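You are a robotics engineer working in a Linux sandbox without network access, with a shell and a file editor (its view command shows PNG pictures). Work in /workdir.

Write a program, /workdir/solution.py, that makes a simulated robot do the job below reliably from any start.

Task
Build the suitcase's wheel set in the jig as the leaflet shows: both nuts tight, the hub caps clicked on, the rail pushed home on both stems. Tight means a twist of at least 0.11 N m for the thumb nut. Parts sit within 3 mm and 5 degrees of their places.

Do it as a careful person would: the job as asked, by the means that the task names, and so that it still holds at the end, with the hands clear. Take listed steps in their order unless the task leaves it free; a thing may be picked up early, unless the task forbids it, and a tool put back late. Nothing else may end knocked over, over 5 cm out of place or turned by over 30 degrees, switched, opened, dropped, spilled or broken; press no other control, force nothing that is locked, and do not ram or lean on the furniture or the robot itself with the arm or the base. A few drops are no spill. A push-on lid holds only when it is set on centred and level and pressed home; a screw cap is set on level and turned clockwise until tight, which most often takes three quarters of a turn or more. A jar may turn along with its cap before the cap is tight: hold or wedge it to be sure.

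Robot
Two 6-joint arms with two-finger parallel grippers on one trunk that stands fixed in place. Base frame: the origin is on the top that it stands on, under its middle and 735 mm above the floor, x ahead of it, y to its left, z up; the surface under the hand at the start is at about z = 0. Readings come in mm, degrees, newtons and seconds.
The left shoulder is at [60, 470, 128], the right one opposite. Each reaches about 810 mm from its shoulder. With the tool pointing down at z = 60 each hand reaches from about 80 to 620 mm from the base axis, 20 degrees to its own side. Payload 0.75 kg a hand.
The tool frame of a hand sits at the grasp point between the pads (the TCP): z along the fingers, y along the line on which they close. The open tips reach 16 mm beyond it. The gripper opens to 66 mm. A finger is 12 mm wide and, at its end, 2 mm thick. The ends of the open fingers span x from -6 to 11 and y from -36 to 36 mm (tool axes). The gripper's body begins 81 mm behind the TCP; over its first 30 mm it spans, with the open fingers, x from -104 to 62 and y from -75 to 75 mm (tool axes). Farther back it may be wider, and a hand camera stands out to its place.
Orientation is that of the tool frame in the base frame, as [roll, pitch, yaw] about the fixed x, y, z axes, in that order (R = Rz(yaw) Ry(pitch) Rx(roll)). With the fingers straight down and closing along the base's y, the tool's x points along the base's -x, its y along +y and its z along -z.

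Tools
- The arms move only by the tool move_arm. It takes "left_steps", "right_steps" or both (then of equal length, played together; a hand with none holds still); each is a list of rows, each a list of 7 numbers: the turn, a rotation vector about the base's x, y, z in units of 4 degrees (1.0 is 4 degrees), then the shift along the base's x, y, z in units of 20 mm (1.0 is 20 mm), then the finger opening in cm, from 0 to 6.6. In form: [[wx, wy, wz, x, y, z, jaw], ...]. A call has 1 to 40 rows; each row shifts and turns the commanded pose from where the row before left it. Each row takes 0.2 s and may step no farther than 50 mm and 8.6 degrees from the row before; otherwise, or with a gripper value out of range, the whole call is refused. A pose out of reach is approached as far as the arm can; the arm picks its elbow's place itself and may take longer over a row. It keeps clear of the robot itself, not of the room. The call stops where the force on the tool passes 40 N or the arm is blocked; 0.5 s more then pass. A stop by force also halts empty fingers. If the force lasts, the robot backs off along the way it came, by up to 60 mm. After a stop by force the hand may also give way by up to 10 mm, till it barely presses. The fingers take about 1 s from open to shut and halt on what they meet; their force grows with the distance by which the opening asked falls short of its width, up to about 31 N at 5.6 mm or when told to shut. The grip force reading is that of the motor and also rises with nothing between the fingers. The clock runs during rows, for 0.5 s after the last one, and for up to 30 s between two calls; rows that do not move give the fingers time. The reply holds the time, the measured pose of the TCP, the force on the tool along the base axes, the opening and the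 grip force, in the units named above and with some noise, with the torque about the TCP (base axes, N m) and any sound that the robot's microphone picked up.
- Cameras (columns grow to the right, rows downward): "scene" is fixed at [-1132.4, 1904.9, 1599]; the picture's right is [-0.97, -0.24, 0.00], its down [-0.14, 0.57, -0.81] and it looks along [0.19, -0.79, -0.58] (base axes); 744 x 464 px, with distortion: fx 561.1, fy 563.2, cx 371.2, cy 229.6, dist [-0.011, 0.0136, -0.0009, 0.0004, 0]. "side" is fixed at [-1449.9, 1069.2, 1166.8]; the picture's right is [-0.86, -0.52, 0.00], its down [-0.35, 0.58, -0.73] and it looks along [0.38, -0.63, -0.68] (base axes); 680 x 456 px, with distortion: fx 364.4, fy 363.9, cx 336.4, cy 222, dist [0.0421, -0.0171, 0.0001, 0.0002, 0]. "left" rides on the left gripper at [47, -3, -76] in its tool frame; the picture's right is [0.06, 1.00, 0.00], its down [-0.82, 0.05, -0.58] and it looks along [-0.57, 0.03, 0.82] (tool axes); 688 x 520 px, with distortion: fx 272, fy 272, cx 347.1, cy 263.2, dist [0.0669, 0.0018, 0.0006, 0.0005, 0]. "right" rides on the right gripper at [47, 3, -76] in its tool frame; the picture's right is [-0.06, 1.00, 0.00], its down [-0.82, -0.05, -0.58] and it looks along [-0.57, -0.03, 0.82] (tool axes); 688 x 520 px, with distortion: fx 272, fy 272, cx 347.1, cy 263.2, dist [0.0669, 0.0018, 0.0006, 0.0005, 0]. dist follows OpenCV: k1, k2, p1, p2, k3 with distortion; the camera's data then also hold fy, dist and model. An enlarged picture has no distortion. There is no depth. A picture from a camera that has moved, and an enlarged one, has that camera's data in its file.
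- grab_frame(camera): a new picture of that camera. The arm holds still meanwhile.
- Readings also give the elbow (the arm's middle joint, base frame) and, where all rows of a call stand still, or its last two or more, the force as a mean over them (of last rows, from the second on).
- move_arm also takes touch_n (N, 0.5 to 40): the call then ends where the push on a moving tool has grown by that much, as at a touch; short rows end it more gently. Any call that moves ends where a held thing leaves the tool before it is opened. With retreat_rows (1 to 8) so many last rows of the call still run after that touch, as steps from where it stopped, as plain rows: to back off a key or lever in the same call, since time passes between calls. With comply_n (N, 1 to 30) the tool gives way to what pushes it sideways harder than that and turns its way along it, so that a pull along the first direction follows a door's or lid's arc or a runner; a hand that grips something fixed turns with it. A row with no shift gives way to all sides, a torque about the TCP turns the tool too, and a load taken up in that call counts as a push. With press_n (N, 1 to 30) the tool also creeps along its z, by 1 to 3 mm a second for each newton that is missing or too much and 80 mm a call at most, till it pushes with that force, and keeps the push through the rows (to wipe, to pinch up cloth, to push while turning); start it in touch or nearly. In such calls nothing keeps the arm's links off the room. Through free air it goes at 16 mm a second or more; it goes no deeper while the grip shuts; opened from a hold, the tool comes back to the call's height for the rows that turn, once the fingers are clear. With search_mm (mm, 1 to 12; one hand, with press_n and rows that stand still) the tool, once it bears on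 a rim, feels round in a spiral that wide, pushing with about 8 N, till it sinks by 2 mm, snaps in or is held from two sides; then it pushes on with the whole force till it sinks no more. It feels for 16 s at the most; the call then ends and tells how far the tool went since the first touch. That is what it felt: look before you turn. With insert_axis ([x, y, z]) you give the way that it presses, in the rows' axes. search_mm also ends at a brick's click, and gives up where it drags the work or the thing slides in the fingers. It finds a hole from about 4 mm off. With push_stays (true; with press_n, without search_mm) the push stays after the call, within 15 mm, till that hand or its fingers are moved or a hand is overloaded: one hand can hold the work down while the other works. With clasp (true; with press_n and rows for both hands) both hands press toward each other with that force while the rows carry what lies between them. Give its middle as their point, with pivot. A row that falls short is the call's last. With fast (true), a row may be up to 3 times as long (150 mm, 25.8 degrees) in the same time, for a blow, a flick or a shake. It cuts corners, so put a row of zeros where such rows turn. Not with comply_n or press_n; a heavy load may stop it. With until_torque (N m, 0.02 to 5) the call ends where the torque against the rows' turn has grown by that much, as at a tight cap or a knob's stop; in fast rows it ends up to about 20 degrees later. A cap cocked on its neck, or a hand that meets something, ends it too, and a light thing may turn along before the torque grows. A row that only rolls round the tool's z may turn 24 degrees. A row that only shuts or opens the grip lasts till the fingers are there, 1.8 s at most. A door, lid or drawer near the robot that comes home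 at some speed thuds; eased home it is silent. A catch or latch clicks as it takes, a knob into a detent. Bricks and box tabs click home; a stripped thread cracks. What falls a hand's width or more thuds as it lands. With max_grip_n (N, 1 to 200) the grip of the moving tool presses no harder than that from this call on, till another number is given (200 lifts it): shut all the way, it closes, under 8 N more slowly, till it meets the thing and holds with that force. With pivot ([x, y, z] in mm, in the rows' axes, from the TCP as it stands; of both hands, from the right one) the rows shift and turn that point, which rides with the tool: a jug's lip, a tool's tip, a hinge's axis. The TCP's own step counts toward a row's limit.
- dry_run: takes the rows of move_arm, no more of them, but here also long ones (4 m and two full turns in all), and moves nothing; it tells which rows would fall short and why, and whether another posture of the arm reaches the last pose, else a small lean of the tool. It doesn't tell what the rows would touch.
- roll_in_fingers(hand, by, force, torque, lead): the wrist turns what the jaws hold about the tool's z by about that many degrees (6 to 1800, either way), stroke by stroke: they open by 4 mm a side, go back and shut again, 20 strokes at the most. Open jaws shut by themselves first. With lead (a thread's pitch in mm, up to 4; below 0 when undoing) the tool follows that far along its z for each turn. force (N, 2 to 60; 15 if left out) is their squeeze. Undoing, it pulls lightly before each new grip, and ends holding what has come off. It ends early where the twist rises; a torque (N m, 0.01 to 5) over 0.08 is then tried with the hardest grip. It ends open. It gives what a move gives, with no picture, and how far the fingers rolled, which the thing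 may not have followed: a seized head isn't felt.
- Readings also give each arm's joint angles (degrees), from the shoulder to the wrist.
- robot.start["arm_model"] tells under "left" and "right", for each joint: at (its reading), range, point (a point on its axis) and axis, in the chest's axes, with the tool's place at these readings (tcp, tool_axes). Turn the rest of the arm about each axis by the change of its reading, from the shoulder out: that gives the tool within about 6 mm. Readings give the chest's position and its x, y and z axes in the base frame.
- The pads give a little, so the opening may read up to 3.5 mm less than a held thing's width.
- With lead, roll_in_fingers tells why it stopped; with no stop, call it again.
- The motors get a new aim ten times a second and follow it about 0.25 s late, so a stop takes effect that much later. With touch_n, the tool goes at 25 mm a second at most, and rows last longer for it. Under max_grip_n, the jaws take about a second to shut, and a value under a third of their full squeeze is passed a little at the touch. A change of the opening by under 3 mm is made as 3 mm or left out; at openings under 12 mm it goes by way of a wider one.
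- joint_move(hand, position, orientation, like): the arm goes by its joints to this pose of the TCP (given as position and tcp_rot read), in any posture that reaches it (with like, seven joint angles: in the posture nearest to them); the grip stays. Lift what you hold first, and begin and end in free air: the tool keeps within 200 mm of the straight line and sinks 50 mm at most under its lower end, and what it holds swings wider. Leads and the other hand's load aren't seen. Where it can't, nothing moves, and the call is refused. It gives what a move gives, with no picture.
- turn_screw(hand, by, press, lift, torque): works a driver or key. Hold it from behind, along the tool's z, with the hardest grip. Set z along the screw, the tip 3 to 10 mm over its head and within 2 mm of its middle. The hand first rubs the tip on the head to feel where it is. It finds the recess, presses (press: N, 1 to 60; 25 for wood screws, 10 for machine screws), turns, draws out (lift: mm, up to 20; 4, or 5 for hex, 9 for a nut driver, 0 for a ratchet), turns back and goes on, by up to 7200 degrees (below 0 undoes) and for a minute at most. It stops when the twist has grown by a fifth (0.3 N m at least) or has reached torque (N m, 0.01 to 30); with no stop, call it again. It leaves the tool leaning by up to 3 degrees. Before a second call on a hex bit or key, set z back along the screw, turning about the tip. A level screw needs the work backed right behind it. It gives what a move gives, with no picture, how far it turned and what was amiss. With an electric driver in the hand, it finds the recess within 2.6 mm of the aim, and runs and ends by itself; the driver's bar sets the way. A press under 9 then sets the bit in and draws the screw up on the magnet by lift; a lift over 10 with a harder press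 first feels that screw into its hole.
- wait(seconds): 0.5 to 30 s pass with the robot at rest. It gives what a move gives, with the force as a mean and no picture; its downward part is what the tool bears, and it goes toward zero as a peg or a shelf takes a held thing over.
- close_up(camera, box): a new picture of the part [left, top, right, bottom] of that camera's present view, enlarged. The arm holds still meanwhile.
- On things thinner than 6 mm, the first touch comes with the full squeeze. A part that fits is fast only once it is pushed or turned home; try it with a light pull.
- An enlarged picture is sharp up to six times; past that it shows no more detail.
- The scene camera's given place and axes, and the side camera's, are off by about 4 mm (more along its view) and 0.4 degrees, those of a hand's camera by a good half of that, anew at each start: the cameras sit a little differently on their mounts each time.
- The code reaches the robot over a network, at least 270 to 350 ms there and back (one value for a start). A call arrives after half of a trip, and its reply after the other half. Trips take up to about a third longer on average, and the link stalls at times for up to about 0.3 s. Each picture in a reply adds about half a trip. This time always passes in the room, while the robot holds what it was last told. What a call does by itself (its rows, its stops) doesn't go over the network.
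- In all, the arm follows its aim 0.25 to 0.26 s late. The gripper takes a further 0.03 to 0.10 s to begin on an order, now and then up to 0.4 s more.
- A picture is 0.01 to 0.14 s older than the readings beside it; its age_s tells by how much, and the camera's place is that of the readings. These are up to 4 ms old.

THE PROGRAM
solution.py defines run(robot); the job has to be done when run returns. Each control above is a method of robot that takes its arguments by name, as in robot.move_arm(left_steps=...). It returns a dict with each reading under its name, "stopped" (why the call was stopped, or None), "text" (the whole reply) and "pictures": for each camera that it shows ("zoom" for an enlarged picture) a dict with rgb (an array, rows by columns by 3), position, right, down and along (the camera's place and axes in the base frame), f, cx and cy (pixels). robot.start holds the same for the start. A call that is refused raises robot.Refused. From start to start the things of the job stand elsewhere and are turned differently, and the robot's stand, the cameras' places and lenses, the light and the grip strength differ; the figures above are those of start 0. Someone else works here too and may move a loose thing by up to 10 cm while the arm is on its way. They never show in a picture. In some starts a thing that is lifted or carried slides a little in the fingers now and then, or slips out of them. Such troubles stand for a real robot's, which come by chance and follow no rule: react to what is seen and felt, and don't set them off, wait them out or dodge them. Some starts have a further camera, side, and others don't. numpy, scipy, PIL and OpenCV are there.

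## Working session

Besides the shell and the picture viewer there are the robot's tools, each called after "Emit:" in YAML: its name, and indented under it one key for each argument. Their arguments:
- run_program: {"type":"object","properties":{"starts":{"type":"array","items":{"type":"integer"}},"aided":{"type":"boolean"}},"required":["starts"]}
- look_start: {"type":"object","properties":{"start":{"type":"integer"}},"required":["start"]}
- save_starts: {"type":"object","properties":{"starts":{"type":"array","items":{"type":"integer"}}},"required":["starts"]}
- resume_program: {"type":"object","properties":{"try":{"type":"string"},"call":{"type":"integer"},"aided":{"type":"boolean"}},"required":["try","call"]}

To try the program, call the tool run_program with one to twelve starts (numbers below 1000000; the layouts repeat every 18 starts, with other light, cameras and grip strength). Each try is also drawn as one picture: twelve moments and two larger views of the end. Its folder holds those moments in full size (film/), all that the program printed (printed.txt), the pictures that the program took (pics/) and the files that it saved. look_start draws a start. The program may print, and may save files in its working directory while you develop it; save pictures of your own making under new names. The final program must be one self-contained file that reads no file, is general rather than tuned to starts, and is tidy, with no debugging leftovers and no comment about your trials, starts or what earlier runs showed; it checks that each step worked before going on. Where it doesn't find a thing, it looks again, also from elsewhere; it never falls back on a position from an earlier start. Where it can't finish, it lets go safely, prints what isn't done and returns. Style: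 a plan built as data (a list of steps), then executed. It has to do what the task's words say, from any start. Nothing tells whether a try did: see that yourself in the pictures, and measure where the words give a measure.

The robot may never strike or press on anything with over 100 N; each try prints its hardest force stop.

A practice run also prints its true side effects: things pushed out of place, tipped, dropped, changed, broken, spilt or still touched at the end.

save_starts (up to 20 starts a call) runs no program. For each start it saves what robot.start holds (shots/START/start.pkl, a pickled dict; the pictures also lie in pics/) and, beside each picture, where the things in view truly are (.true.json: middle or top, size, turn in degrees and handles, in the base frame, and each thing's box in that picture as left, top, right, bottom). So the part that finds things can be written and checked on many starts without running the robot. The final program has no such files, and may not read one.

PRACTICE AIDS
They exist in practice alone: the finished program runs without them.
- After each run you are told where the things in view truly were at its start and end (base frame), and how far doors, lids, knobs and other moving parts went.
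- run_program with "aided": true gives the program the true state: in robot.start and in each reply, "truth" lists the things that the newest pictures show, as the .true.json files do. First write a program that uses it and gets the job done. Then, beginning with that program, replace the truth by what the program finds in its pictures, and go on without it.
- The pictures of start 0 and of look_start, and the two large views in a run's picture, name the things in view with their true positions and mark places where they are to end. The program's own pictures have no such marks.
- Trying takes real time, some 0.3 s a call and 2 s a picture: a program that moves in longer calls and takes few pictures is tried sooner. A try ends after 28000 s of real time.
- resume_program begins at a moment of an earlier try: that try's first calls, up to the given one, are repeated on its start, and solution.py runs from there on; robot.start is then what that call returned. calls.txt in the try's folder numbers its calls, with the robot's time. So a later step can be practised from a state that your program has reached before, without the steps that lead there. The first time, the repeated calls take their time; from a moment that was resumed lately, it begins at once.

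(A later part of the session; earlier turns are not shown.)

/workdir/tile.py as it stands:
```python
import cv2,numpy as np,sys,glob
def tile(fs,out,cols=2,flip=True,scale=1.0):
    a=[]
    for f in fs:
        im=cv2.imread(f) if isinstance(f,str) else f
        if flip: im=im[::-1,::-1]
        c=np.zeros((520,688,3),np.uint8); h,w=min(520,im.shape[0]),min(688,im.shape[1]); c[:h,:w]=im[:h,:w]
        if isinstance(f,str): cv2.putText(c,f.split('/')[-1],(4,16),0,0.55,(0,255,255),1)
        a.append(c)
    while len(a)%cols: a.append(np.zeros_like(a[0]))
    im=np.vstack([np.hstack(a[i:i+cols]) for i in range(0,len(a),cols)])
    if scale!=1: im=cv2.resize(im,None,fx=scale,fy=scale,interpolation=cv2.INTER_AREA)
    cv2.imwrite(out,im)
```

View /workdir/v/a.png

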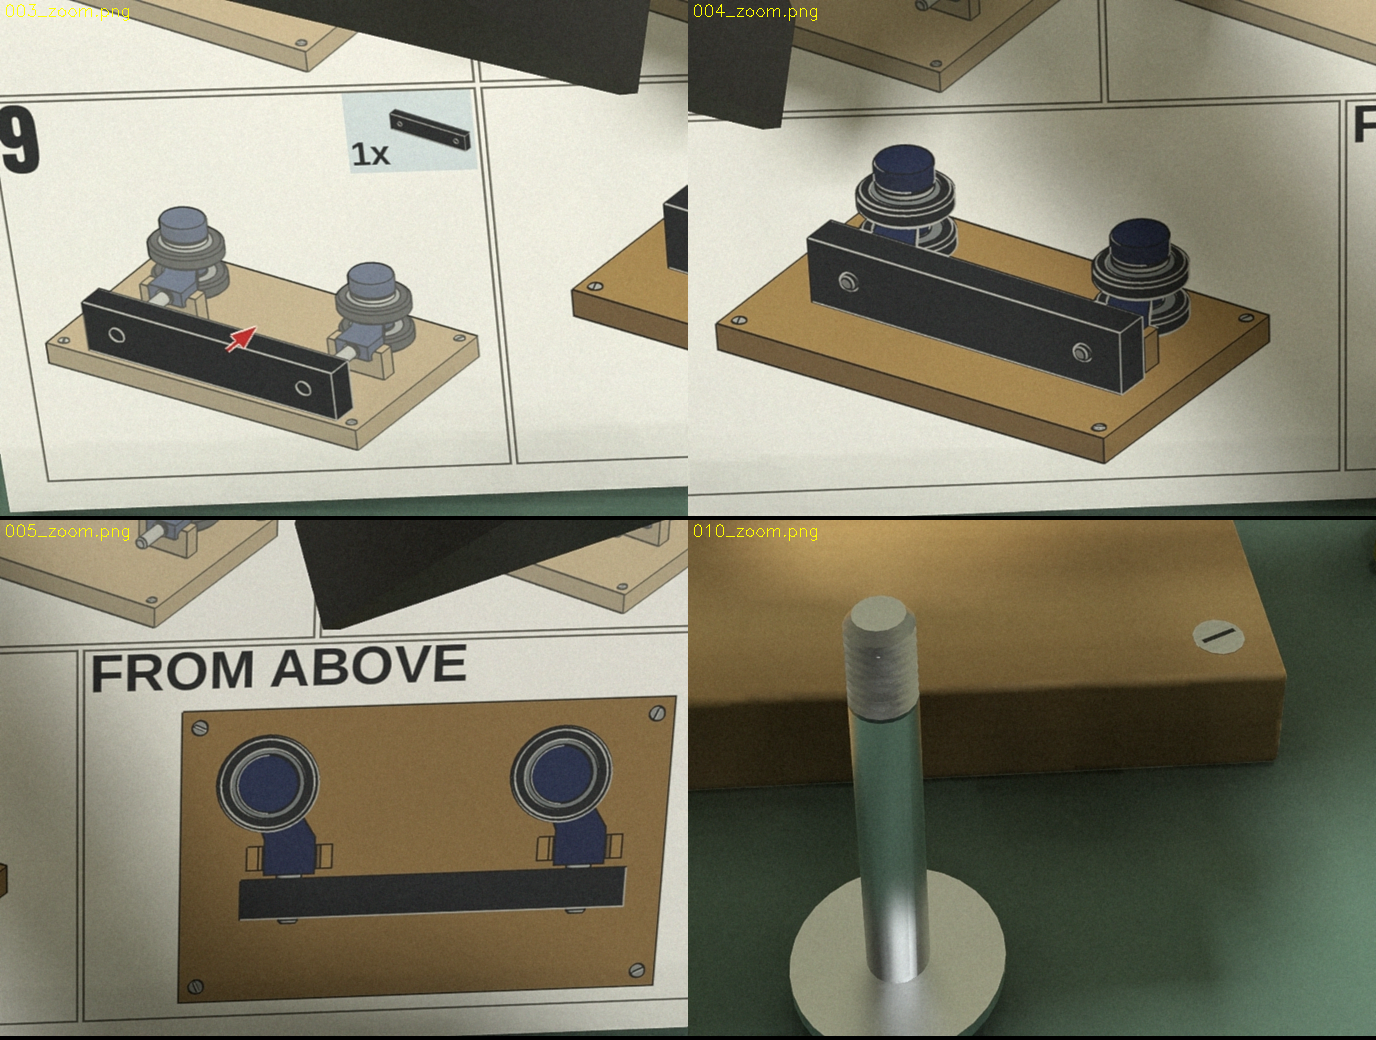

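View /workdir/v/b.png

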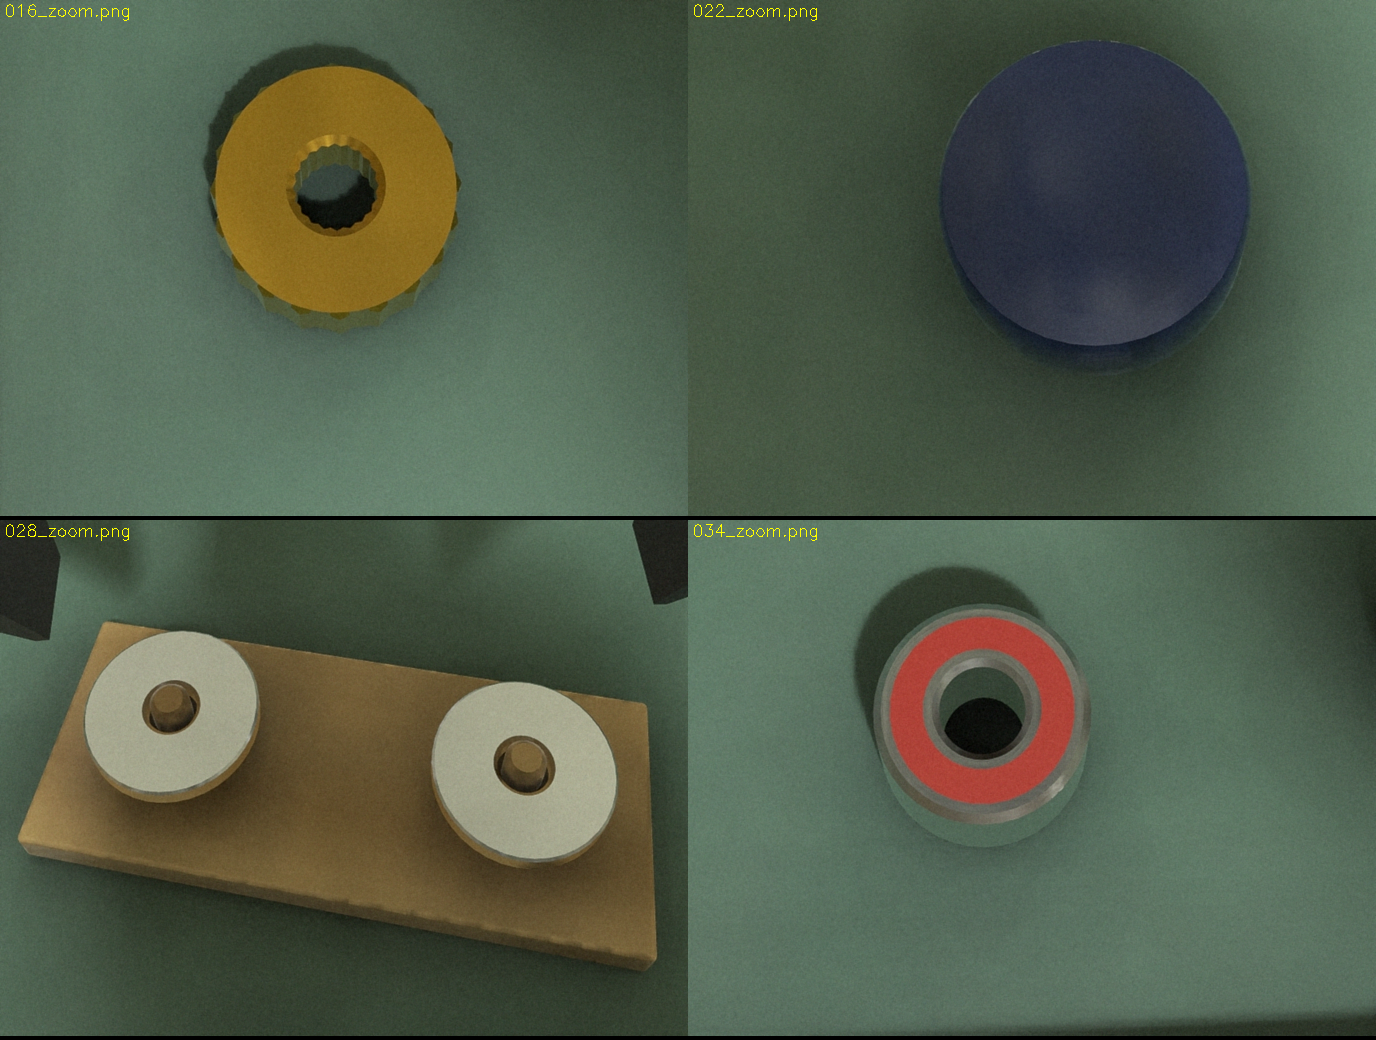

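View /workdir/v/c.png

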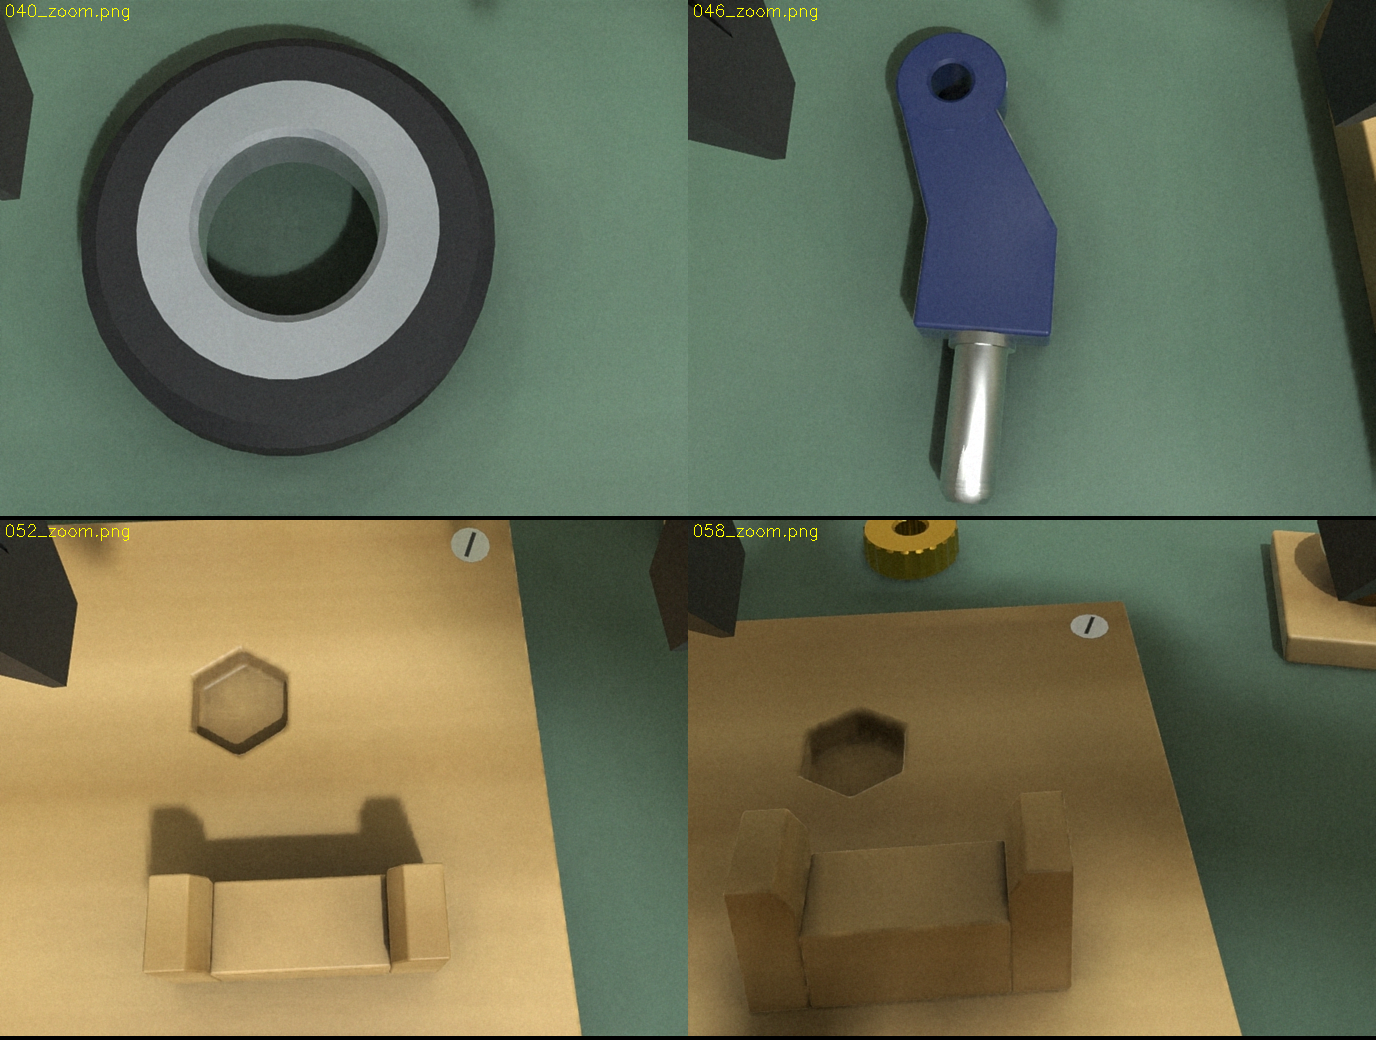

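```bash
cd /workdir; cat > solution.py <<'EOF'
import numpy as np, cv2, pickle, time
from scipy.spatial.transform import Rotation as Rot
np.set_printoptions(precision=2,suppress=True,linewidth=200)
def run(robot):
    r=robot.start; h='right'
    cmd=np.array(r[h+'_position'],float)
    t0=time.time()
    def mv(d,n=1,hold=0,tag='',**k):
        nonlocal cmd
        d=np.array(d,float)
        r=robot.move_arm(right_steps=[[0,0,0,*(d/n/20),6.6]]*n+[[0]*6+[6.6]]*hold,**k)
        cmd=cmd+d
        print(tag,r['t'],'d',d,'cmd',cmd,'err',np.array(r[h+'_position'])-cmd,r[h+'_tcp_rot'],r[h+'_contact_force'],r[h+'_wrist_torque'],r[h+'_joint angles'],r['stopped'],round(time.time()-t0,1))
        return r
    mv([330,-200,150]-cmd,8)
    for i in range(3): mv([0,0,0])
    for ax in range(3):
        e=np.eye(3)[ax]
        for s in [1]*5+[-1]*10+[1]*5: mv(e*s*1.5)
    for ax in range(3):
        e=np.eye(3)[ax]
        for s in [1,-1,-1,1]: mv(e*s*30,3)
    for i in range(2): mv([0,0,0],hold=10)
EOF
```

```text
(no output)
```

Emit:
run_program:
  starts: [0]

```text
start 0: the program ran to its end; ended at 91 s after 78 calls; force stops 0; side effects: none; picture: runs/006_start0/film.png
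truly, at the start (base frame, mm): wheel axle middle [218.0, -242.0, 31.0], turned -92.0 degrees; wheel bearing middle [515.0, 189.0, 7.0], turned -99.0 degrees; suitcase wheel middle [609.0, 58.0, 6.0], turned 13.0 degrees; wheel bearing middle [273.0, 148.0, 7.0], turned -6.0 degrees; suitcase wheel middle [147.0, -38.0, 6.0], turned -86.0 degrees; castor leg middle [363.0, 32.0, 7.0], turned -95.0 degrees; wheel washer middle [428.0, -366.0, 20.0], turned -103.0 degrees; wheel axle middle [541.0, -476.0, 31.0], turned 143.0 degrees; wheel bearing middle [455.0, -194.0, 7.0], turned 115.0 degrees; suitcase wheel middle [227.0, 38.0, 6.0], turned 140.0 degrees; suitcase wheel middle [467.0, -89.0, 6.0], turned -60.0 degrees; castor leg middle [127.0, 65.0, 7.0], turned 6.0 degrees; wheel washer middle [414.0, -426.0, 20.0], turned -103.0 degrees; castor rail middle [110.0, -256.0, 22.0], turned 77.0 degrees; thumb nut middle [302.0, -342.0, 5.0], turned 116.0 degrees; hub cap middle [467.0, -493.0, 6.0], turned 48.0 degrees
truly, at the end (base frame, mm): wheel axle middle [218.0, -242.0, 31.0], turned -92.0 degrees; wheel bearing middle [515.0, 189.0, 7.0], turned -99.0 degrees; suitcase wheel middle [609.0, 58.0, 6.0], turned 13.0 degrees; suitcase wheel middle [147.0, -38.0, 6.0], turned -86.0 degrees; castor leg middle [363.0, 32.0, 7.0], turned -95.0 degrees; wheel washer middle [428.0, -366.0, 20.0], turned -103.0 degrees; wheel axle middle [541.0, -476.0, 31.0], turned 143.0 degrees; wheel bearing middle [455.0, -194.0, 7.0], turned 115.0 degrees; suitcase wheel middle [227.0, 38.0, 6.0], turned 140.0 degrees; suitcase wheel middle [467.0, -89.0, 6.0], turned -60.0 degrees; castor leg middle [127.0, 65.0, 7.0], turned 6.0 degrees; castor rail middle [110.0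, -256.0, 22.0], turned 77.0 degrees; thumb nut middle [302.0, -342.0, 5.0], turned 116.0 degrees; thumb nut middle [464.0, -250.0, 5.0], turned 112.0 degrees; hub cap middle [279.0, -466.0, 6.0], turned -3.0 degrees; fan stand middle [330.0, 495.0, 91.0], turned -90.0 degrees
0.  0.] cmd [ 360. -200.  150.] err [-4.2 -2.6 -1.7] [-179.5, -0.4, 180.0] [-7.0, -6.2, -3.5] [0.17, -0.11, 0.0] [42.2, 9.5, 0.0, 93.3, -0.1, 78.0, 42.2] None 30.8
 70.2 d [-30.  -0.  -0.] cmd [ 330. -200.  150.] err [ 0.4 -1.4 -9.6] [-178.5, -1.2, 179.9] [6.9, 6.3, 1.0] [-0.1, 0.1, 0.0] [44.9, 7.5, 0.0, 97.5, -0.1, 76.9, 44.9] None 31.4
 71.7 d [-30.  -0.  -0.] cmd [ 300. -200.  150.] err [-0.3 -1.6 -8.3] [-178.5, -1.1, 179.9] [7.0, 7.3, 1.6] [-0.13, 0.12, -0.01] [48.3, 3.5, 0.0, 102.4, -0.1, 75.9, 48.4] None 32.0
 73.1 d [30.  0.  0.] cmd [ 330. -200.  150.] err [-4.9 -2.8 -1.5] [-179.5, -0.3, -180.0] [-6.3, -5.6, -3.6] [0.16, -0.14, -0.04] [45.3, 5.3, 0.0, 98.7, -0.1, 76.5, 45.3] None 32.6
 74.5 d [ 0. 30.  0.] cmd [ 330. -170.  150.] err [-3.2 -4.5 -2.2] [-179.4, -0.3, -180.0] [-5.9, -7.4, -2.5] [0.12, -0.13, 0.02] [48.0, 9.5, 0.0, 93.3, -0.1, 77.9, 48.0] None 33.4
 76.0 d [ -0. -30.  -0.] cmd [ 330. -200.  150.] err [ -1.5   0.7 -10. ] [-178.5, -1.2, -180.0] [6.5, 6.9, 1.5] [-0.15, 0.1, -0.01] [45.3, 7.5, 0.0, 97.5, -0.1, 76.9, 45.3] None 34.0
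 77.4 d [ -0. -30.  -0.] cmd [ 330. -230.  150.] err [-1.   0.8 -8.2] [-178.6, -1.3, -180.0] [7.5, 6.7, 1.2] [-0.14, 0.18, -0.02] [41.9, 3.8, 0.0, 102.1, -0.1, 76.0, 41.9] None 34.6
 78.8 d [ 0. 30.  0.] cmd [ 330. -200.  150.] err [-2.6 -5.4 -2.3] [-179.5, -0.3, -180.0] [-5.9, -7.0, -3.0] [0.15, -0.16, 0.04] [44.7, 5.4, 0.0, 98.8, -0.1, 76.4, 44.8] None 35.2
 80.3 d [ 0.  0. 30.] cmd [ 330. -200.  180.] err [-1.5 -3.3 -9.3] [-178.8, -1.0, 180.0] [-3.1, -3.2, -5.4] [0.12, -0.12, -0.03] [44.9, 5.6, 0.0, 94.2, -0.1, 81.9, 44.9] None 36.0
 81.7 d [ -0.  -0. -30.] cmd [ 330. -200.  150.] err [ 0.2 -1.5  3.7] [-179.9, 0.1, -180.0] [1.1, 0.5, 3.6] [-0.13, 0.11, -0.01] [44.9, 5.6, 0.0, 97.4, -0.1, 77.0, 44.9] None 36.6
 83.2 d [ -0.  -0. -30.] cmd [ 330. -200.  120.] err [-0.2 -2.2  4.5] [-179.9, 0.2, -180.0] [2.0, 1.4, 4.4] [-0.12, 0.15, 0.0] [44.9, 6.9, 0.0, 101.4, -0.1, 71.6, 44.9] None 37.3
 84.6 d [ 0.  0. 30.] cmd [ 330. -200.  150.] err [ -2.8  -4.1 -11.6] [-178.4, -1.3, 180.0] [-1.7, -2.6, -4.3] [0.1, -0.18, 0.0] [44.9, 6.9, 0.0, 98.7, -0.1, 76.5, 44.9] None 37.9
 87.7 d [0. 0. 0.] cmd [ 330. -200.  150.] err [ -2.3  -3.3 -10.3] [-178.6, -1.2, 180.0] [0.4, -0.9, -3.7] [0.14, -0.09, 0.02] [45.0, 6.9, 0.0, 98.5, -0.1, 76.5, 44.9] None 39.2
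 90.7 d [0. 0. 0.] cmd [ 330. -200.  150.] err [-2.2 -3.  -9.5] [-178.7, -1.1, 180.0] [-0.6, -0.7, -3.0] [0.09, -0.13, 0.01] [45.0, 6.8, 0.0, 98.4, -0.1, 76.6, 44.9] None 40.4
```

```bash
cd /workdir; cat runs/006_start0/printed.txt
```

```text
 2.3 d [  43.   105.  -194.3] cmd [ 330. -200.  150.] err [-0.1 -1.9  5. ] [-180.0, 0.1, 179.9] [1.0, 0.1, 4.2] [-0.05, 0.15, 0.0] [44.8, 5.5, 0.0, 97.3, 0.0, 77.2, 44.9] None 0.9
 3.3 d [0. 0. 0.] cmd [ 330. -200.  150.] err [ 0.2 -0.9  3.5] [-180.0, 0.1, 180.0] [1.6, 0.3, 4.2] [-0.11, 0.17, 0.01] [44.9, 5.7, 0.0, 97.3, 0.0, 77.0, 44.9] None 1.3
 4.4 d [0. 0. 0.] cmd [ 330. -200.  150.] err [ 0.1 -0.9  3.2] [-179.9, 0.0, 180.0] [0.3, 0.0, 3.6] [-0.11, 0.14, -0.02] [44.9, 5.7, 0.0, 97.4, -0.1, 77.0, 44.9] None 1.7
 5.4 d [0. 0. 0.] cmd [ 330. -200.  150.] err [-0.2 -1.2  2.8] [-179.9, 0.0, 180.0] [1.1, -0.3, 2.3] [-0.09, 0.15, -0.02] [44.9, 5.7, 0.0, 97.4, -0.1, 77.0, 44.9] None 2.2
 6.4 d [1.5 0.  0. ] cmd [ 331.5 -200.   150. ] err [-1.7 -1.3  1.6] [-179.8, -0.1, 180.0] [-2.6, -1.8, 1.5] [-0.06, 0.08, -0.03] [44.9, 5.8, 0.0, 97.5, -0.1, 77.0, 44.9] None 2.7
 7.4 d [1.5 0.  0. ] cmd [ 333. -200.  150.] err [-3.1 -1.3 -0.5] [-179.5, -0.3, -180.0] [-4.1, -4.1, -1.5] [0.03, 0.05, 0.01] [44.9, 6.2, 0.0, 97.5, -0.1, 77.0, 44.9] None 3.2
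 8.4 d [1.5 0.  0. ] cmd [ 334.5 -200.   150. ] err [-3.9 -1.7 -1. ] [-179.5, -0.4, 180.0] [-5.5, -5.2, -2.3] [0.04, 0.02, -0.02] [44.8, 6.2, 0.0, 97.4, -0.1, 77.0, 44.8] None 3.6
 9.5 d [1.5 0.  0. ] cmd [ 336. -200.  150.] err [-4.2 -1.2 -1.9] [-179.4, -0.4, 180.0] [-6.5, -6.3, -3.0] [0.03, 0.03, -0.03] [44.7, 6.5, 0.0, 97.3, -0.1, 76.9, 44.7] None 4.0
 10.5 d [1.5 0.  0. ] cmd [ 337.5 -200.   150. ] err [-3.5 -1.9 -1.1] [-179.5, -0.3, 180.0] [-7.0, -5.8, -3.5] [0.16, -0.13, -0.02] [44.4, 6.6, 0.0, 97.0, -0.1, 77.0, 44.4] None 4.4
 11.5 d [-1.5 -0.  -0. ] cmd [ 336. -200.  150.] err [-1.7 -1.8 -0.9] [-179.5, -0.3, 180.0] [-2.9, -2.8, -0.9] [0.08, -0.01, -0.02] [44.4, 6.6, 0.0, 96.9, -0.1, 77.0, 44.4] None 5.0
 12.5 d [-1.5 -0.  -0. ] cmd [ 334.5 -200.   150. ] err [-0.2 -1.7 -1. ] [-179.5, -0.3, 180.0] [1.3, 0.9, 0.4] [0.02, -0.02, 0.0] [44.4, 6.7, 0.0, 96.9, -0.1, 77.0, 44.4] None 5.4
 13.6 d [-1.5 -0.  -0. ] cmd [ 333. -200.  150.] err [ 0.2 -1.6 -1.8] [-179.4, -0.4, 179.9] [4.7, 2.8, 2.6] [-0.06, 0.1, -0.02] [44.5, 6.7, 0.0, 97.0, -0.1, 77.0, 44.5] None 5.8
 14.6 d [-1.5 -0.  -0. ] cmd [ 331.5 -200.   150. ] err [ 0.4 -1.3 -2.6] [-179.3, -0.5, -180.0] [4.8, 4.0, 2.9] [-0.06, 0.07, -0.01] [44.7, 6.7, 0.0, 97.2, -0.1, 77.0, 44.7] None 6.2
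 15.6 d [-1.5 -0.  -0. ] cmd [ 330. -200.  150.] err [ 1.2 -1.1 -3. ] [-179.3, -0.6, 179.9] [4.5, 4.6, 1.6] [-0.02, 0.04, 0.01] [44.8, 6.7, 0.0, 97.3, -0.1, 77.0, 44.8] None 6.6
 16.7 d [-1.5 -0.  -0. ] cmd [ 328.5 -200.   150. ] err [ 1.  -0.8 -3.7] [-179.1, -0.7, 179.9] [4.4, 4.5, 2.1] [-0.11, 0.12, 0.01] [45.0, 6.7, 0.0, 97.5, -0.1, 77.0, 45.0] None 7.2
 17.7 d [-1.5 -0.  -0. ] cmd [ 327. -200.  150.] err [ 1.5 -1.6 -5.1] [-179.0, -0.9, 179.9] [5.4, 5.5, 1.6] [-0.03, 0.1, 0.0] [45.1, 6.6, 0.0, 97.7, -0.1, 77.0, 45.1] None 7.6
 18.7 d [-1.5 -0.  -0. ] cmd [ 325.5 -200.   150. ] err [ 0.9 -1.  -6.4] [-178.8, -1.1, 179.9] [7.1, 6.2, 2.3] [-0.12, 0.11, 0.02] [45.3, 6.6, 0.0, 98.0, -0.1, 77.0, 45.4] None 8.0
 19.7 d [-1.5 -0.  -0. ] cmd [ 324. -200.  150.] err [ 1.1 -2.2 -8.1] [-178.6, -1.2, 179.9] [7.9, 6.6, 0.8] [-0.1, 0.16, 0.02] [45.4, 6.6, 0.0, 98.4, -0.1, 76.9, 45.4] None 8.4
 20.7 d [-1.5 -0.  -0. ] cmd [ 322.5 -200.   150. ] err [ 1.  -1.9 -8.4] [-178.6, -1.2, 179.9] [7.8, 6.5, 1.7] [-0.09, 0.11, 0.02] [45.6, 6.4, 0.0, 98.7, -0.1, 76.8, 45.6] None 8.9
 21.8 d [1.5 0.  0. ] cmd [ 324. -200.  150.] err [-0.7 -1.9 -8.3] [-178.6, -1.2, 179.9] [4.9, 4.1, 0.0] [-0.02, 0.05, 0.02] [45.6, 6.4, 0.0, 98.8, -0.1, 76.7, 45.6] None 9.4
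 22.8 d [1.5 0.  0. ] cmd [ 325.5 -200.   150. ] err [-2.2 -2.  -8.2] [-178.6, -1.2, 179.9] [1.6, 0.7, -0.6] [-0.08, 0.1, 0.01] [45.6, 6.4, 0.0, 98.8, -0.1, 76.7, 45.6] None 9.8
 23.8 d [1.5 0.  0. ] cmd [ 327. -200.  150.] err [-3.5 -2.1 -8. ] [-178.6, -1.2, 180.0] [-0.4, 0.0, -1.4] [-0.04, 0.05, -0.02] [45.5, 6.3, 0.0, 98.8, -0.1, 76.7, 45.6] None 10.3
 24.9 d [1.5 0.  0. ] cmd [ 328.5 -200.   150. ] err [-3.9 -2.9 -7.7] [-178.7, -1.1, 180.0] [-3.3, -3.4, -4.0] [0.06, -0.04, -0.01] [45.3, 6.3, 0.0, 98.7, -0.1, 76.7, 45.3] None 10.7
 25.9 d [1.5 0.  0. ] cmd [ 330. -200.  150.] err [-4.  -2.5 -6.7] [-178.9, -0.9, 180.0] [-4.8, -3.2, -3.0] [0.05, -0.07, -0.02] [45.2, 6.3, 0.0, 98.4, -0.1, 76.7, 45.2] None 11.1
 27.0 d [0.  1.5 0. ] cmd [ 330.  -198.5  150. ] err [-3.1 -3.3 -4.9] [-179.1, -0.7, -180.0] [-3.8, -4.8, -4.6] [0.17, -0.09, 0.0] [45.2, 6.3, 0.0, 98.2, -0.1, 76.7, 45.2] None 11.8
 28.0 d [0.  1.5 0. ] cmd [ 330. -197.  150.] err [-2.3 -3.9 -3.9] [-179.2, -0.6, 179.9] [-4.9, -5.5, -2.1] [0.12, -0.07, -0.02] [45.2, 6.3, 0.0, 97.9, -0.1, 76.8, 45.2] None 12.2
 29.0 d [0.  1.5 0. ] cmd [ 330.  -195.5  150. ] err [-1.6 -4.7 -2.6] [-179.4, -0.5, 179.9] [-5.6, -6.0, -3.0] [0.13, -0.09, 0.02] [45.2, 6.3, 0.0, 97.7, -0.1, 76.8, 45.2] None 12.6
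 30.1 d [0.  1.5 0. ] cmd [ 330. -194.  150.] err [-1.8 -4.2 -1.9] [-179.5, -0.3, 179.9] [-6.6, -6.6, -3.2] [0.13, -0.15, -0.02] [45.4, 6.4, 0.0, 97.4, -0.1, 76.8, 45.5] None 13.0
 31.1 d [0.  1.5 0. ] cmd [ 330.  -192.5  150. ] err [-2.6 -4.1 -1.7] [-179.5, -0.3, 179.9] [-4.9, -7.3, -2.7] [0.1, -0.08, 0.0] [45.7, 6.5, 0.0, 97.3, -0.1, 76.8, 45.7] None 13.4
 32.1 d [-0.  -1.5 -0. ] cmd [ 330. -194.  150.] err [-2.7 -2.6 -1.5] [-179.5, -0.3, 179.9] [-4.5, -4.2, -2.5] [0.17, -0.12, 0.01] [45.7, 6.5, 0.0, 97.2, -0.1, 76.9, 45.7] None 14.1
 33.1 d [-0.  -1.5 -0. ] cmd [ 330.  -195.5  150. ] err [-2.6 -1.  -1.3] [-179.5, -0.3, 179.9] [-2.4, -1.7, -2.0] [0.13, -0.14, 0.0] [45.7, 6.5, 0.0, 97.2, -0.1, 76.9, 45.7] None 14.5
 34.2 d [-0.  -1.5 -0. ] cmd [ 330. -197.  150.] err [-1.8 -0.4 -1.4] [-179.5, -0.3, -180.0] [1.7, 2.3, 2.7] [-0.05, 0.05, 0.01] [45.5, 6.5, 0.0, 97.2, -0.1, 77.0, 45.5] None 14.9
 35.2 d [-0.  -1.5 -0. ] cmd [ 330.  -198.5  150. ] err [-1.8  0.9 -1.6] [-179.4, -0.4, -180.0] [2.5, 1.8, 2.5] [-0.05, 0.08, 0.01] [45.5, 6.5, 0.0, 97.2, -0.1, 76.9, 45.5] None 15.4
 36.2 d [-0.  -1.5 -0. ] cmd [ 330. -200.  150.] err [-1.9  1.7 -2.4] [-179.3, -0.5, -180.0] [3.2, 4.7, 2.6] [-0.12, 0.15, 0.02] [45.4, 6.5, 0.0, 97.4, -0.1, 76.9, 45.4] None 15.8
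 37.2 d [-0.  -1.5 -0. ] cmd [ 330.  -201.5  150. ] err [-1.7  1.2 -3.3] [-179.2, -0.6, 180.0] [3.7, 3.8, 2.6] [-0.13, 0.15, -0.02] [45.2, 6.5, 0.0, 97.6, -0.1, 76.9, 45.2] None 16.4
 38.2 d [-0.  -1.5 -0. ] cmd [ 330. -203.  150.] err [-1.6  0.6 -5.7] [-179.0, -0.8, 180.0] [5.2, 5.2, 2.1] [-0.13, 0.14, -0.03] [45.0, 6.5, 0.0, 98.0, -0.1, 76.8, 45.0] None 16.9
 39.3 d [-0.  -1.5 -0. ] cmd [ 330.  -204.5  150. ] err [-1.7  0.8 -6.5] [-178.9, -0.9, -180.0] [6.1, 6.4, 1.4] [-0.11, 0.13, 0.0] [44.9, 6.5, 0.0, 98.2, -0.1, 76.8, 44.8] None 17.3
 40.3 d [-0.  -1.5 -0. ] cmd [ 330. -206.  150.] err [-1.3 -0.1 -8.1] [-178.7, -1.1, 180.0] [6.1, 6.9, 2.5] [-0.15, 0.12, -0.01] [44.6, 6.4, 0.0, 98.6, -0.1, 76.7, 44.6] None 17.7
 41.4 d [-0.  -1.5 -0. ] cmd [ 330.  -207.5  150. ] err [-1.8  0.3 -8.7] [-178.6, -1.2, 180.0] [6.9, 8.0, 1.5] [-0.11, 0.13, -0.04] [44.5, 6.4, 0.0, 98.8, -0.1, 76.7, 44.5] None 18.1
 42.4 d [0.  1.5 0. ] cmd [ 330. -206.  150.] err [-1.8 -1.3 -8.8] [-178.6, -1.2, 180.0] [3.7, 4.0, -0.5] [-0.08, 0.09, 0.03] [44.5, 6.4, 0.0, 98.8, -0.1, 76.7, 44.5] None 18.8
 43.4 d [0.  1.5 0. ] cmd [ 330.  -204.5  150. ] err [-1.8 -2.8 -8.7] [-178.6, -1.2, 180.0] [2.2, 1.3, -1.7] [-0.08, 0.12, 0.01] [44.5, 6.4, 0.0, 98.8, -0.1, 76.6, 44.5] None 19.2
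 44.5 d [0.  1.5 0. ] cmd [ 330. -203.  150.] err [-2.5 -3.1 -8.3] [-178.7, -1.2, 179.9] [-1.3, -2.5, -3.0] [0.04, 0.0, 0.01] [44.7, 6.3, 0.0, 98.8, -0.1, 76.6, 44.7] None 19.6
 45.5 d [0.  1.5 0. ] cmd [ 330.  -201.5  150. ] err [-2.5 -3.6 -7.8] [-178.8, -1.0, -180.0] [-3.9, -3.9, -3.7] [0.12, -0.1, 0.01] [44.8, 6.3, 0.0, 98.6, -0.1, 76.6, 44.8] None 20.1
 46.5 d [0.  1.5 0. ] cmd [ 330. -200.  150.] err [-2.  -3.6 -6.3] [-179.0, -0.9, -180.0] [-4.2, -4.9, -4.5] [0.14, -0.14, 0.01] [44.9, 6.3, 0.0, 98.4, -0.1, 76.6, 44.9] None 20.5
 47.6 d [0.  0.  1.5] cmd [ 330.  -200.   151.5] err [-2.7 -3.3 -7.1] [-178.9, -0.9, -180.0] [-4.1, -5.5, -4.1] [0.18, -0.11, 0.02] [45.0, 6.3, 0.0, 98.3, -0.1, 76.8, 45.0] None 21.1
 48.6 d [0.  0.  1.5] cmd [ 330. -200.  153.] err [-2.9 -3.  -7.7] [-178.9, -0.9, 179.9] [-2.5, -4.8, -3.4] [0.13, -0.14, -0.01] [45.1, 6.3, 0.0, 98.1, -0.1, 77.1, 45.1] None 21.5
 49.6 d [0.  0.  1.5] cmd [ 330.  -200.   154.5] err [-3.4 -3.2 -8.1] [-178.7, -1.1, 180.0] [-3.2, -3.1, -4.2] [0.16, -0.12, -0.01] [45.1, 6.3, 0.0, 97.9, -0.1, 77.5, 45.1] None 21.9
 50.6 d [0.  0.  1.5] cmd [ 330. -200.  156.] err [-2.9 -2.8 -7.9] [-178.8, -1.0, 180.0] [-3.2, -3.5, -4.9] [0.15, -0.14, 0.01] [45.1, 6.3, 0.0, 97.6, -0.1, 77.7, 45.1] None 22.4
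 51.6 d [0.  0.  1.5] cmd [ 330.  -200.   157.5] err [-3.2 -2.9 -8.4] [-178.7, -1.1, 180.0] [-1.8, -3.7, -4.7] [0.13, -0.15, 0.01] [45.1, 6.3, 0.0, 97.4, -0.1, 78.1, 45.1] None 22.8
 52.7 d [-0.  -0.  -1.5] cmd [ 330. -200.  156.] err [-3.  -2.7 -6.5] [-178.7, -1.1, 180.0] [-1.7, -1.9, -2.7] [-0.04, 0.02, 0.03] [45.1, 6.3, 0.0, 97.3, -0.1, 78.1, 45.1] None 23.4
 53.7 d [-0.  -0.  -1.5] cmd [ 330.  -200.   154.5] err [-2.4 -2.6 -5. ] [-178.8, -1.0, -180.0] [-1.7, -0.5, -0.8] [-0.12, 0.13, -0.01] [45.1, 6.3, 0.0, 97.3, -0.1, 78.0, 45.1] None 23.9
 54.7 d [-0.  -0.  -1.5] cmd [ 330. -200.  153.] err [-1.6 -1.4 -3.3] [-179.1, -0.7, 180.0] [2.1, 1.7, 1.2] [-0.14, 0.17, 0.01] [45.1, 6.3, 0.0, 97.3, -0.1, 77.6, 45.1] None 24.3
 55.8 d [-0.  -0.  -1.5] cmd [ 330.  -200.   151.5] err [-1.1 -0.9 -1.9] [-179.2, -0.6, 180.0] [3.7, 1.8, 1.6] [-0.15, 0.16, -0.05] [45.1, 6.3, 0.0, 97.3, -0.1, 77.4, 45.1] None 24.7
 56.8 d [-0.  -0.  -1.5] cmd [ 330. -200.  150.] err [-0.8 -0.7 -0.9] [-179.3, -0.5, -180.0] [3.6, 3.6, 2.4] [-0.17, 0.12, -0.01] [45.1, 6.3, 0.0, 97.4, -0.1, 77.1, 45.1] None 25.2
 57.9 d [-0.  -0.  -1.5] cmd [ 330.  -200.   148.5] err [-0.7 -0.6 -0.6] [-179.4, -0.4, -180.0] [3.5, 2.5, 2.6] [-0.14, 0.17, 0.0] [45.1, 6.3, 0.0, 97.6, -0.1, 76.8, 45.1] None 25.8
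 59.0 d [-0.  -0.  -1.5] cmd [ 330. -200.  147.] err [-0.6 -0.5  0. ] [-179.5, -0.3, 180.0] [3.3, 3.6, 3.2] [-0.15, 0.14, -0.01] [45.1, 6.3, 0.0, 97.8, -0.1, 76.5, 45.1] None 26.3
 60.0 d [-0.  -0.  -1.5] cmd [ 330.  -200.   145.5] err [-1.  -1.   0.2] [-179.4, -0.3, 180.0] [2.9, 3.6, 2.4] [-0.16, 0.14, -0.02] [45.1, 6.3, 0.0, 98.1, -0.1, 76.3, 45.1] None 26.7
 61.0 d [-0.  -0.  -1.5] cmd [ 330. -200.  144.] err [-1.4 -1.2  0.3] [-179.5, -0.3, 180.0] [2.4, 2.4, 3.3] [-0.17, 0.16, 0.01] [45.1, 6.3, 0.0, 98.3, -0.1, 76.0, 45.1] None 27.1
 62.2 d [-0.  -0.  -1.5] cmd [ 330.  -200.   142.5] err [-0.8 -0.8  0.9] [-179.6, -0.2, 180.0] [2.7, 2.2, 3.9] [-0.15, 0.11, 0.01] [45.1, 6.3, 0.0, 98.5, -0.1, 75.7, 45.1] None 27.6
 63.2 d [0.  0.  1.5] cmd [ 330. -200.  144.] err [-0.9 -0.9 -0.8] [-179.6, -0.2, 180.0] [2.0, 0.5, 2.4] [0.0, -0.01, -0.01] [45.1, 6.3, 0.0, 98.5, -0.1, 75.7, 45.1] None 28.2
 64.2 d [0.  0.  1.5] cmd [ 330.  -200.   145.5] err [-1.2 -1.3 -2.5] [-179.5, -0.3, 180.0] [0.3, 1.1, 0.3] [0.13, -0.13, -0.02] [45.1, 6.3, 0.0, 98.6, -0.1, 75.8, 45.1] None 28.7
 65.3 d [0.  0.  1.5] cmd [ 330. -200.  147.] err [-2.4 -2.3 -3.9] [-179.2, -0.6, 180.0] [-2.0, -1.7, -2.1] [0.15, -0.12, -0.04] [45.1, 6.3, 0.0, 98.6, -0.1, 76.1, 45.1] None 29.1
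 66.3 d [0.  0.  1.5] cmd [ 330.  -200.   148.5] err [-2.7 -2.7 -5.2] [-179.1, -0.7, 180.0] [-3.1, -2.6, -3.6] [0.12, -0.11, 0.02] [45.1, 6.3, 0.0, 98.5, -0.1, 76.3, 45.1] None 29.5
 67.3 d [0.  0.  1.5] cmd [ 330. -200.  150.] err [-2.8 -2.9 -6.4] [-179.0, -0.8, -180.0] [-1.9, -2.8, -4.4] [0.16, -0.14, -0.03] [45.1, 6.3, 0.0, 98.5, -0.1, 76.5, 45.1] None 30.0
 68.8 d [30.  0.  0.] cmd [ 360. -200.  150.] err [-4.2 -2.6 -1.7] [-179.5, -0.4, 180.0] [-7.0, -6.2, -3.5] [0.17, -0.11, 0.0] [42.2, 9.5, 0.0, 93.3, -0.1, 78.0, 42.2] None 30.8
 70.2 d [-30.  -0.  -0.] cmd [ 330. -200.  150.] err [ 0.4 -1.4 -9.6] [-178.5, -1.2, 179.9] [6.9, 6.3, 1.0] [-0.1, 0.1, 0.0] [44.9, 7.5, 0.0, 97.5, -0.1, 76.9, 44.9] None 31.4
 71.7 d [-30.  -0.  -0.] cmd [ 300. -200.  150.] err [-0.3 -1.6 -8.3] [-178.5, -1.1, 179.9] [7.0, 7.3, 1.6] [-0.13, 0.12, -0.01] [48.3, 3.5, 0.0, 102.4, -0.1, 75.9, 48.4] None 32.0
 73.1 d [30.  0.  0.] cmd [ 330. -200.  150.] err [-4.9 -2.8 -1.5] [-179.5, -0.3, -180.0] [-6.3, -5.6, -3.6] [0.16, -0.14, -0.04] [45.3, 5.3, 0.0, 98.7, -0.1, 76.5, 45.3] None 32.6
 74.5 d [ 0. 30.  0.] cmd [ 330. -170.  150.] err [-3.2 -4.5 -2.2] [-179.4, -0.3, -180.0] [-5.9, -7.4, -2.5] [0.12, -0.13, 0.02] [48.0, 9.5, 0.0, 93.3, -0.1, 77.9, 48.0] None 33.4
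 76.0 d [ -0. -30.  -0.] cmd [ 330. -200.  150.] err [ -1.5   0.7 -10. ] [-178.5, -1.2, -180.0] [6.5, 6.9, 1.5] [-0.15, 0.1, -0.01] [45.3, 7.5, 0.0, 97.5, -0.1, 76.9, 45.3] None 34.0
 77.4 d [ -0. -30.  -0.] cmd [ 330. -230.  150.] err [-1.   0.8 -8.2] [-178.6, -1.3, -180.0] [7.5, 6.7, 1.2] [-0.14, 0.18, -0.02] [41.9, 3.8, 0.0, 102.1, -0.1, 76.0, 41.9] None 34.6
 78.8 d [ 0. 30.  0.] cmd [ 330. -200.  150.] err [-2.6 -5.4 -2.3] [-179.5, -0.3, -180.0] [-5.9, -7.0, -3.0] [0.15, -0.16, 0.04] [44.7, 5.4, 0.0, 98.8, -0.1, 76.4, 44.8] None 35.2
 80.3 d [ 0.  0. 30.] cmd [ 330. -200.  180.] err [-1.5 -3.3 -9.3] [-178.8, -1.0, 180.0] [-3.1, -3.2, -5.4] [0.12, -0.12, -0.03] [44.9, 5.6, 0.0, 94.2, -0.1, 81.9, 44.9] None 36.0
 81.7 d [ -0.  -0. -30.] cmd [ 330. -200.  150.] err [ 0.2 -1.5  3.7] [-179.9, 0.1, -180.0] [1.1, 0.5, 3.6] [-0.13, 0.11, -0.01] [44.9, 5.6, 0.0, 97.4, -0.1, 77.0, 44.9] None 36.6
 83.2 d [ -0.  -0. -30.] cmd [ 330. -200.  120.] err [-0.2 -2.2  4.5] [-179.9, 0.2, -180.0] [2.0, 1.4, 4.4] [-0.12, 0.15, 0.0] [44.9, 6.9, 0.0, 101.4, -0.1, 71.6, 44.9] None 37.3
 84.6 d [ 0.  0. 30.] cmd [ 330. -200.  150.] err [ -2.8  -4.1 -11.6] [-178.4, -1.3, 180.0] [-1.7, -2.6, -4.3] [0.1, -0.18, 0.0] [44.9, 6.9, 0.0, 98.7, -0.1, 76.5, 44.9] None 37.9
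 87.7 d [0. 0. 0.] cmd [ 330. -200.  150.] err [ -2.3  -3.3 -10.3] [-178.6, -1.2, 180.0] [0.4, -0.9, -3.7] [0.14, -0.09, 0.02] [45.0, 6.9, 0.0, 98.5, -0.1, 76.5, 44.9] None 39.2
 90.7 d [0. 0. 0.] cmd [ 330. -200.  150.] err [-2.2 -3.  -9.5] [-178.7, -1.1, 180.0] [-0.6, -0.7, -3.0] [0.09, -0.13, 0.01] [45.0, 6.8, 0.0, 98.4, -0.1, 76.6, 44.9] None 40.4
```

```bash
cd /workdir; cat > kin0.py <<'EOF'
import numpy as np, pickle
from scipy.spatial.transform import Rotation as Rot
np.set_printoptions(precision=3,suppress=True,linewidth=200)
for s in range(18):
    d=pickle.load(open(f'shots/{s}/start.pkl','rb'))
    for h in ('left','right'):
        p=d['pictures'][h]; R=Rot.from_euler('xyz',d[h+'_tcp_rot'],degrees=True).as_matrix()
        m=d['arm_model'][h]; P=np.array(m['point']); 
        if s<7: print(s,h[0],R.T@(p['position']-d[h+'_position']),R.T@p['along'],R.T@p['right'],p['f'],p['cx'],p['cy'],p['dist'][:2],p['rgb'].shape[:2],np.round([np.linalg.norm(P[3]-P[1]),np.linalg.norm(P[5]-P[3]),np.linalg.norm(m['tcp']-P[5])],1))
        elif h=='right': print(s,R.T@(p['position']-d[h+'_position']),R.T@p['along'],p['f'],p['rgb'].shape[:2])
EOF
python3 kin0.py; python3 -c "
from tile import *
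tile([f'shots/{s}/pics/000_right.png' for s in range(2,18)],'v/a.png',4,True,0.55)"
```

```text
0 l [ 47.199  -2.467 -76.014] [-0.575  0.033  0.818] [0.061 0.998 0.003] 272.0 347.1 263.2 [0.067 0.002] (520, 688) [305.9 299.9 199.8]
0 r [ 47.818   2.66  -74.788] [-0.574 -0.036  0.818] [-0.06   0.998  0.002] 272.0 347.1 263.2 [0.067 0.002] (520, 688) [305.9 299.9 199.7]
1 l [ 46.498  -2.441 -75.899] [-0.573  0.034  0.818] [ 0.06   0.998 -0.   ] 272.0 347.1 263.2 [0.067 0.002] (520, 688) [305.9 300.  199.7]
1 r [ 48.055   3.053 -74.538] [-0.573 -0.035  0.818] [-0.06   0.998  0.001] 272.0 347.1 263.2 [0.067 0.002] (520, 688) [305.9 300.  199.7]
2 l [ 47.271  -2.586 -76.095] [-0.575  0.034  0.817] [ 0.059  0.998 -0.   ] 272.0 347.1 263.2 [0.067 0.002] (520, 688) [305.9 300.  199.7]
2 r [ 48.121   2.77  -74.471] [-0.575 -0.034  0.817] [-0.06   0.998 -0.   ] 272.0 347.1 263.2 [0.067 0.002] (520, 688) [305.9 299.9 199.7]
3 l [ 47.291  -2.955 -75.895] [-0.573  0.034  0.819] [0.061 0.998 0.001] 272.0 347.1 263.2 [0.067 0.002] (520, 688) [305.9 300.  199.8]
3 r [ 47.119   1.79  -74.783] [-0.573 -0.035  0.819] [-0.059  0.998  0.002] 272.0 347.1 263.2 [0.067 0.002] (520, 688) [305.9 300.  199.8]
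4 l [ 47.125  -3.052 -76.116] [-0.574  0.036  0.818] [ 0.06   0.998 -0.002] 272.0 347.1 263.2 [0.067 0.002] (520, 688) [305.8 300.  199.7]
4 r [ 46.623   3.339 -74.788] [-0.574 -0.033  0.818] [-0.06   0.998 -0.002] 272.0 347.1 263.2 [0.067 0.002] (520, 688) [305.9 300.  199.7]
5 l [ 47.296  -2.968 -75.814] [-0.573  0.035  0.819] [ 0.058  0.998 -0.002] 272.0 347.1 263.2 [0.067 0.002] (520, 688) [305.9 300.1 199.7]
5 r [ 47.418   2.071 -74.074] [-0.573 -0.034  0.819] [-0.061  0.998 -0.001] 272.0 347.1 263.2 [0.067 0.002] (520, 688) [305.8 300.  199.8]
6 l [ 46.42   -3.228 -75.984] [-0.574  0.035  0.818] [ 0.06   0.998 -0.001] 272.0 347.1 263.2 [0.067 0.002] (520, 688) [305.9 300.  199.8]
6 r [ 46.975   3.491 -74.431] [-0.575 -0.034  0.817] [-0.061  0.998 -0.001] 272.0 347.1 263.2 [0.067 0.002] (520, 688) [305.9 300.  199.8]
7 [ 46.416   3.089 -74.695] [-0.575 -0.034  0.817] 272.0 (520, 688)
8 [ 46.02    2.811 -74.396] [-0.575 -0.036  0.818] 272.0 (520, 688)
9 [ 45.822   3.109 -74.599] [-0.574 -0.035  0.818] 272.0 (520, 688)
10 [ 45.822   2.739 -74.692] [-0.574 -0.033  0.819] 272.0 (520, 688)
11 [ 47.776   2.223 -74.312] [-0.573 -0.036  0.819] 272.0 (520, 688)
12 [ 46.787   1.621 -74.362] [-0.573 -0.035  0.819] 272.0 (520, 688)
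13 [ 47.512   2.12  -74.733] [-0.575 -0.034  0.818] 272.0 (520, 688)
14 [ 46.39    4.38  -74.491] [-0.574 -0.033  0.818] 272.0 (520, 688)
15 [ 46.322   3.84  -74.592] [-0.575 -0.035  0.818] 272.0 (520, 688)
16 [ 45.961   2.409 -74.654] [-0.574 -0.035  0.818] 272.0 (520, 688)
17 [ 47.892   3.139 -74.662] [-0.574 -0.035  0.818] 272.0 (520, 688)
```

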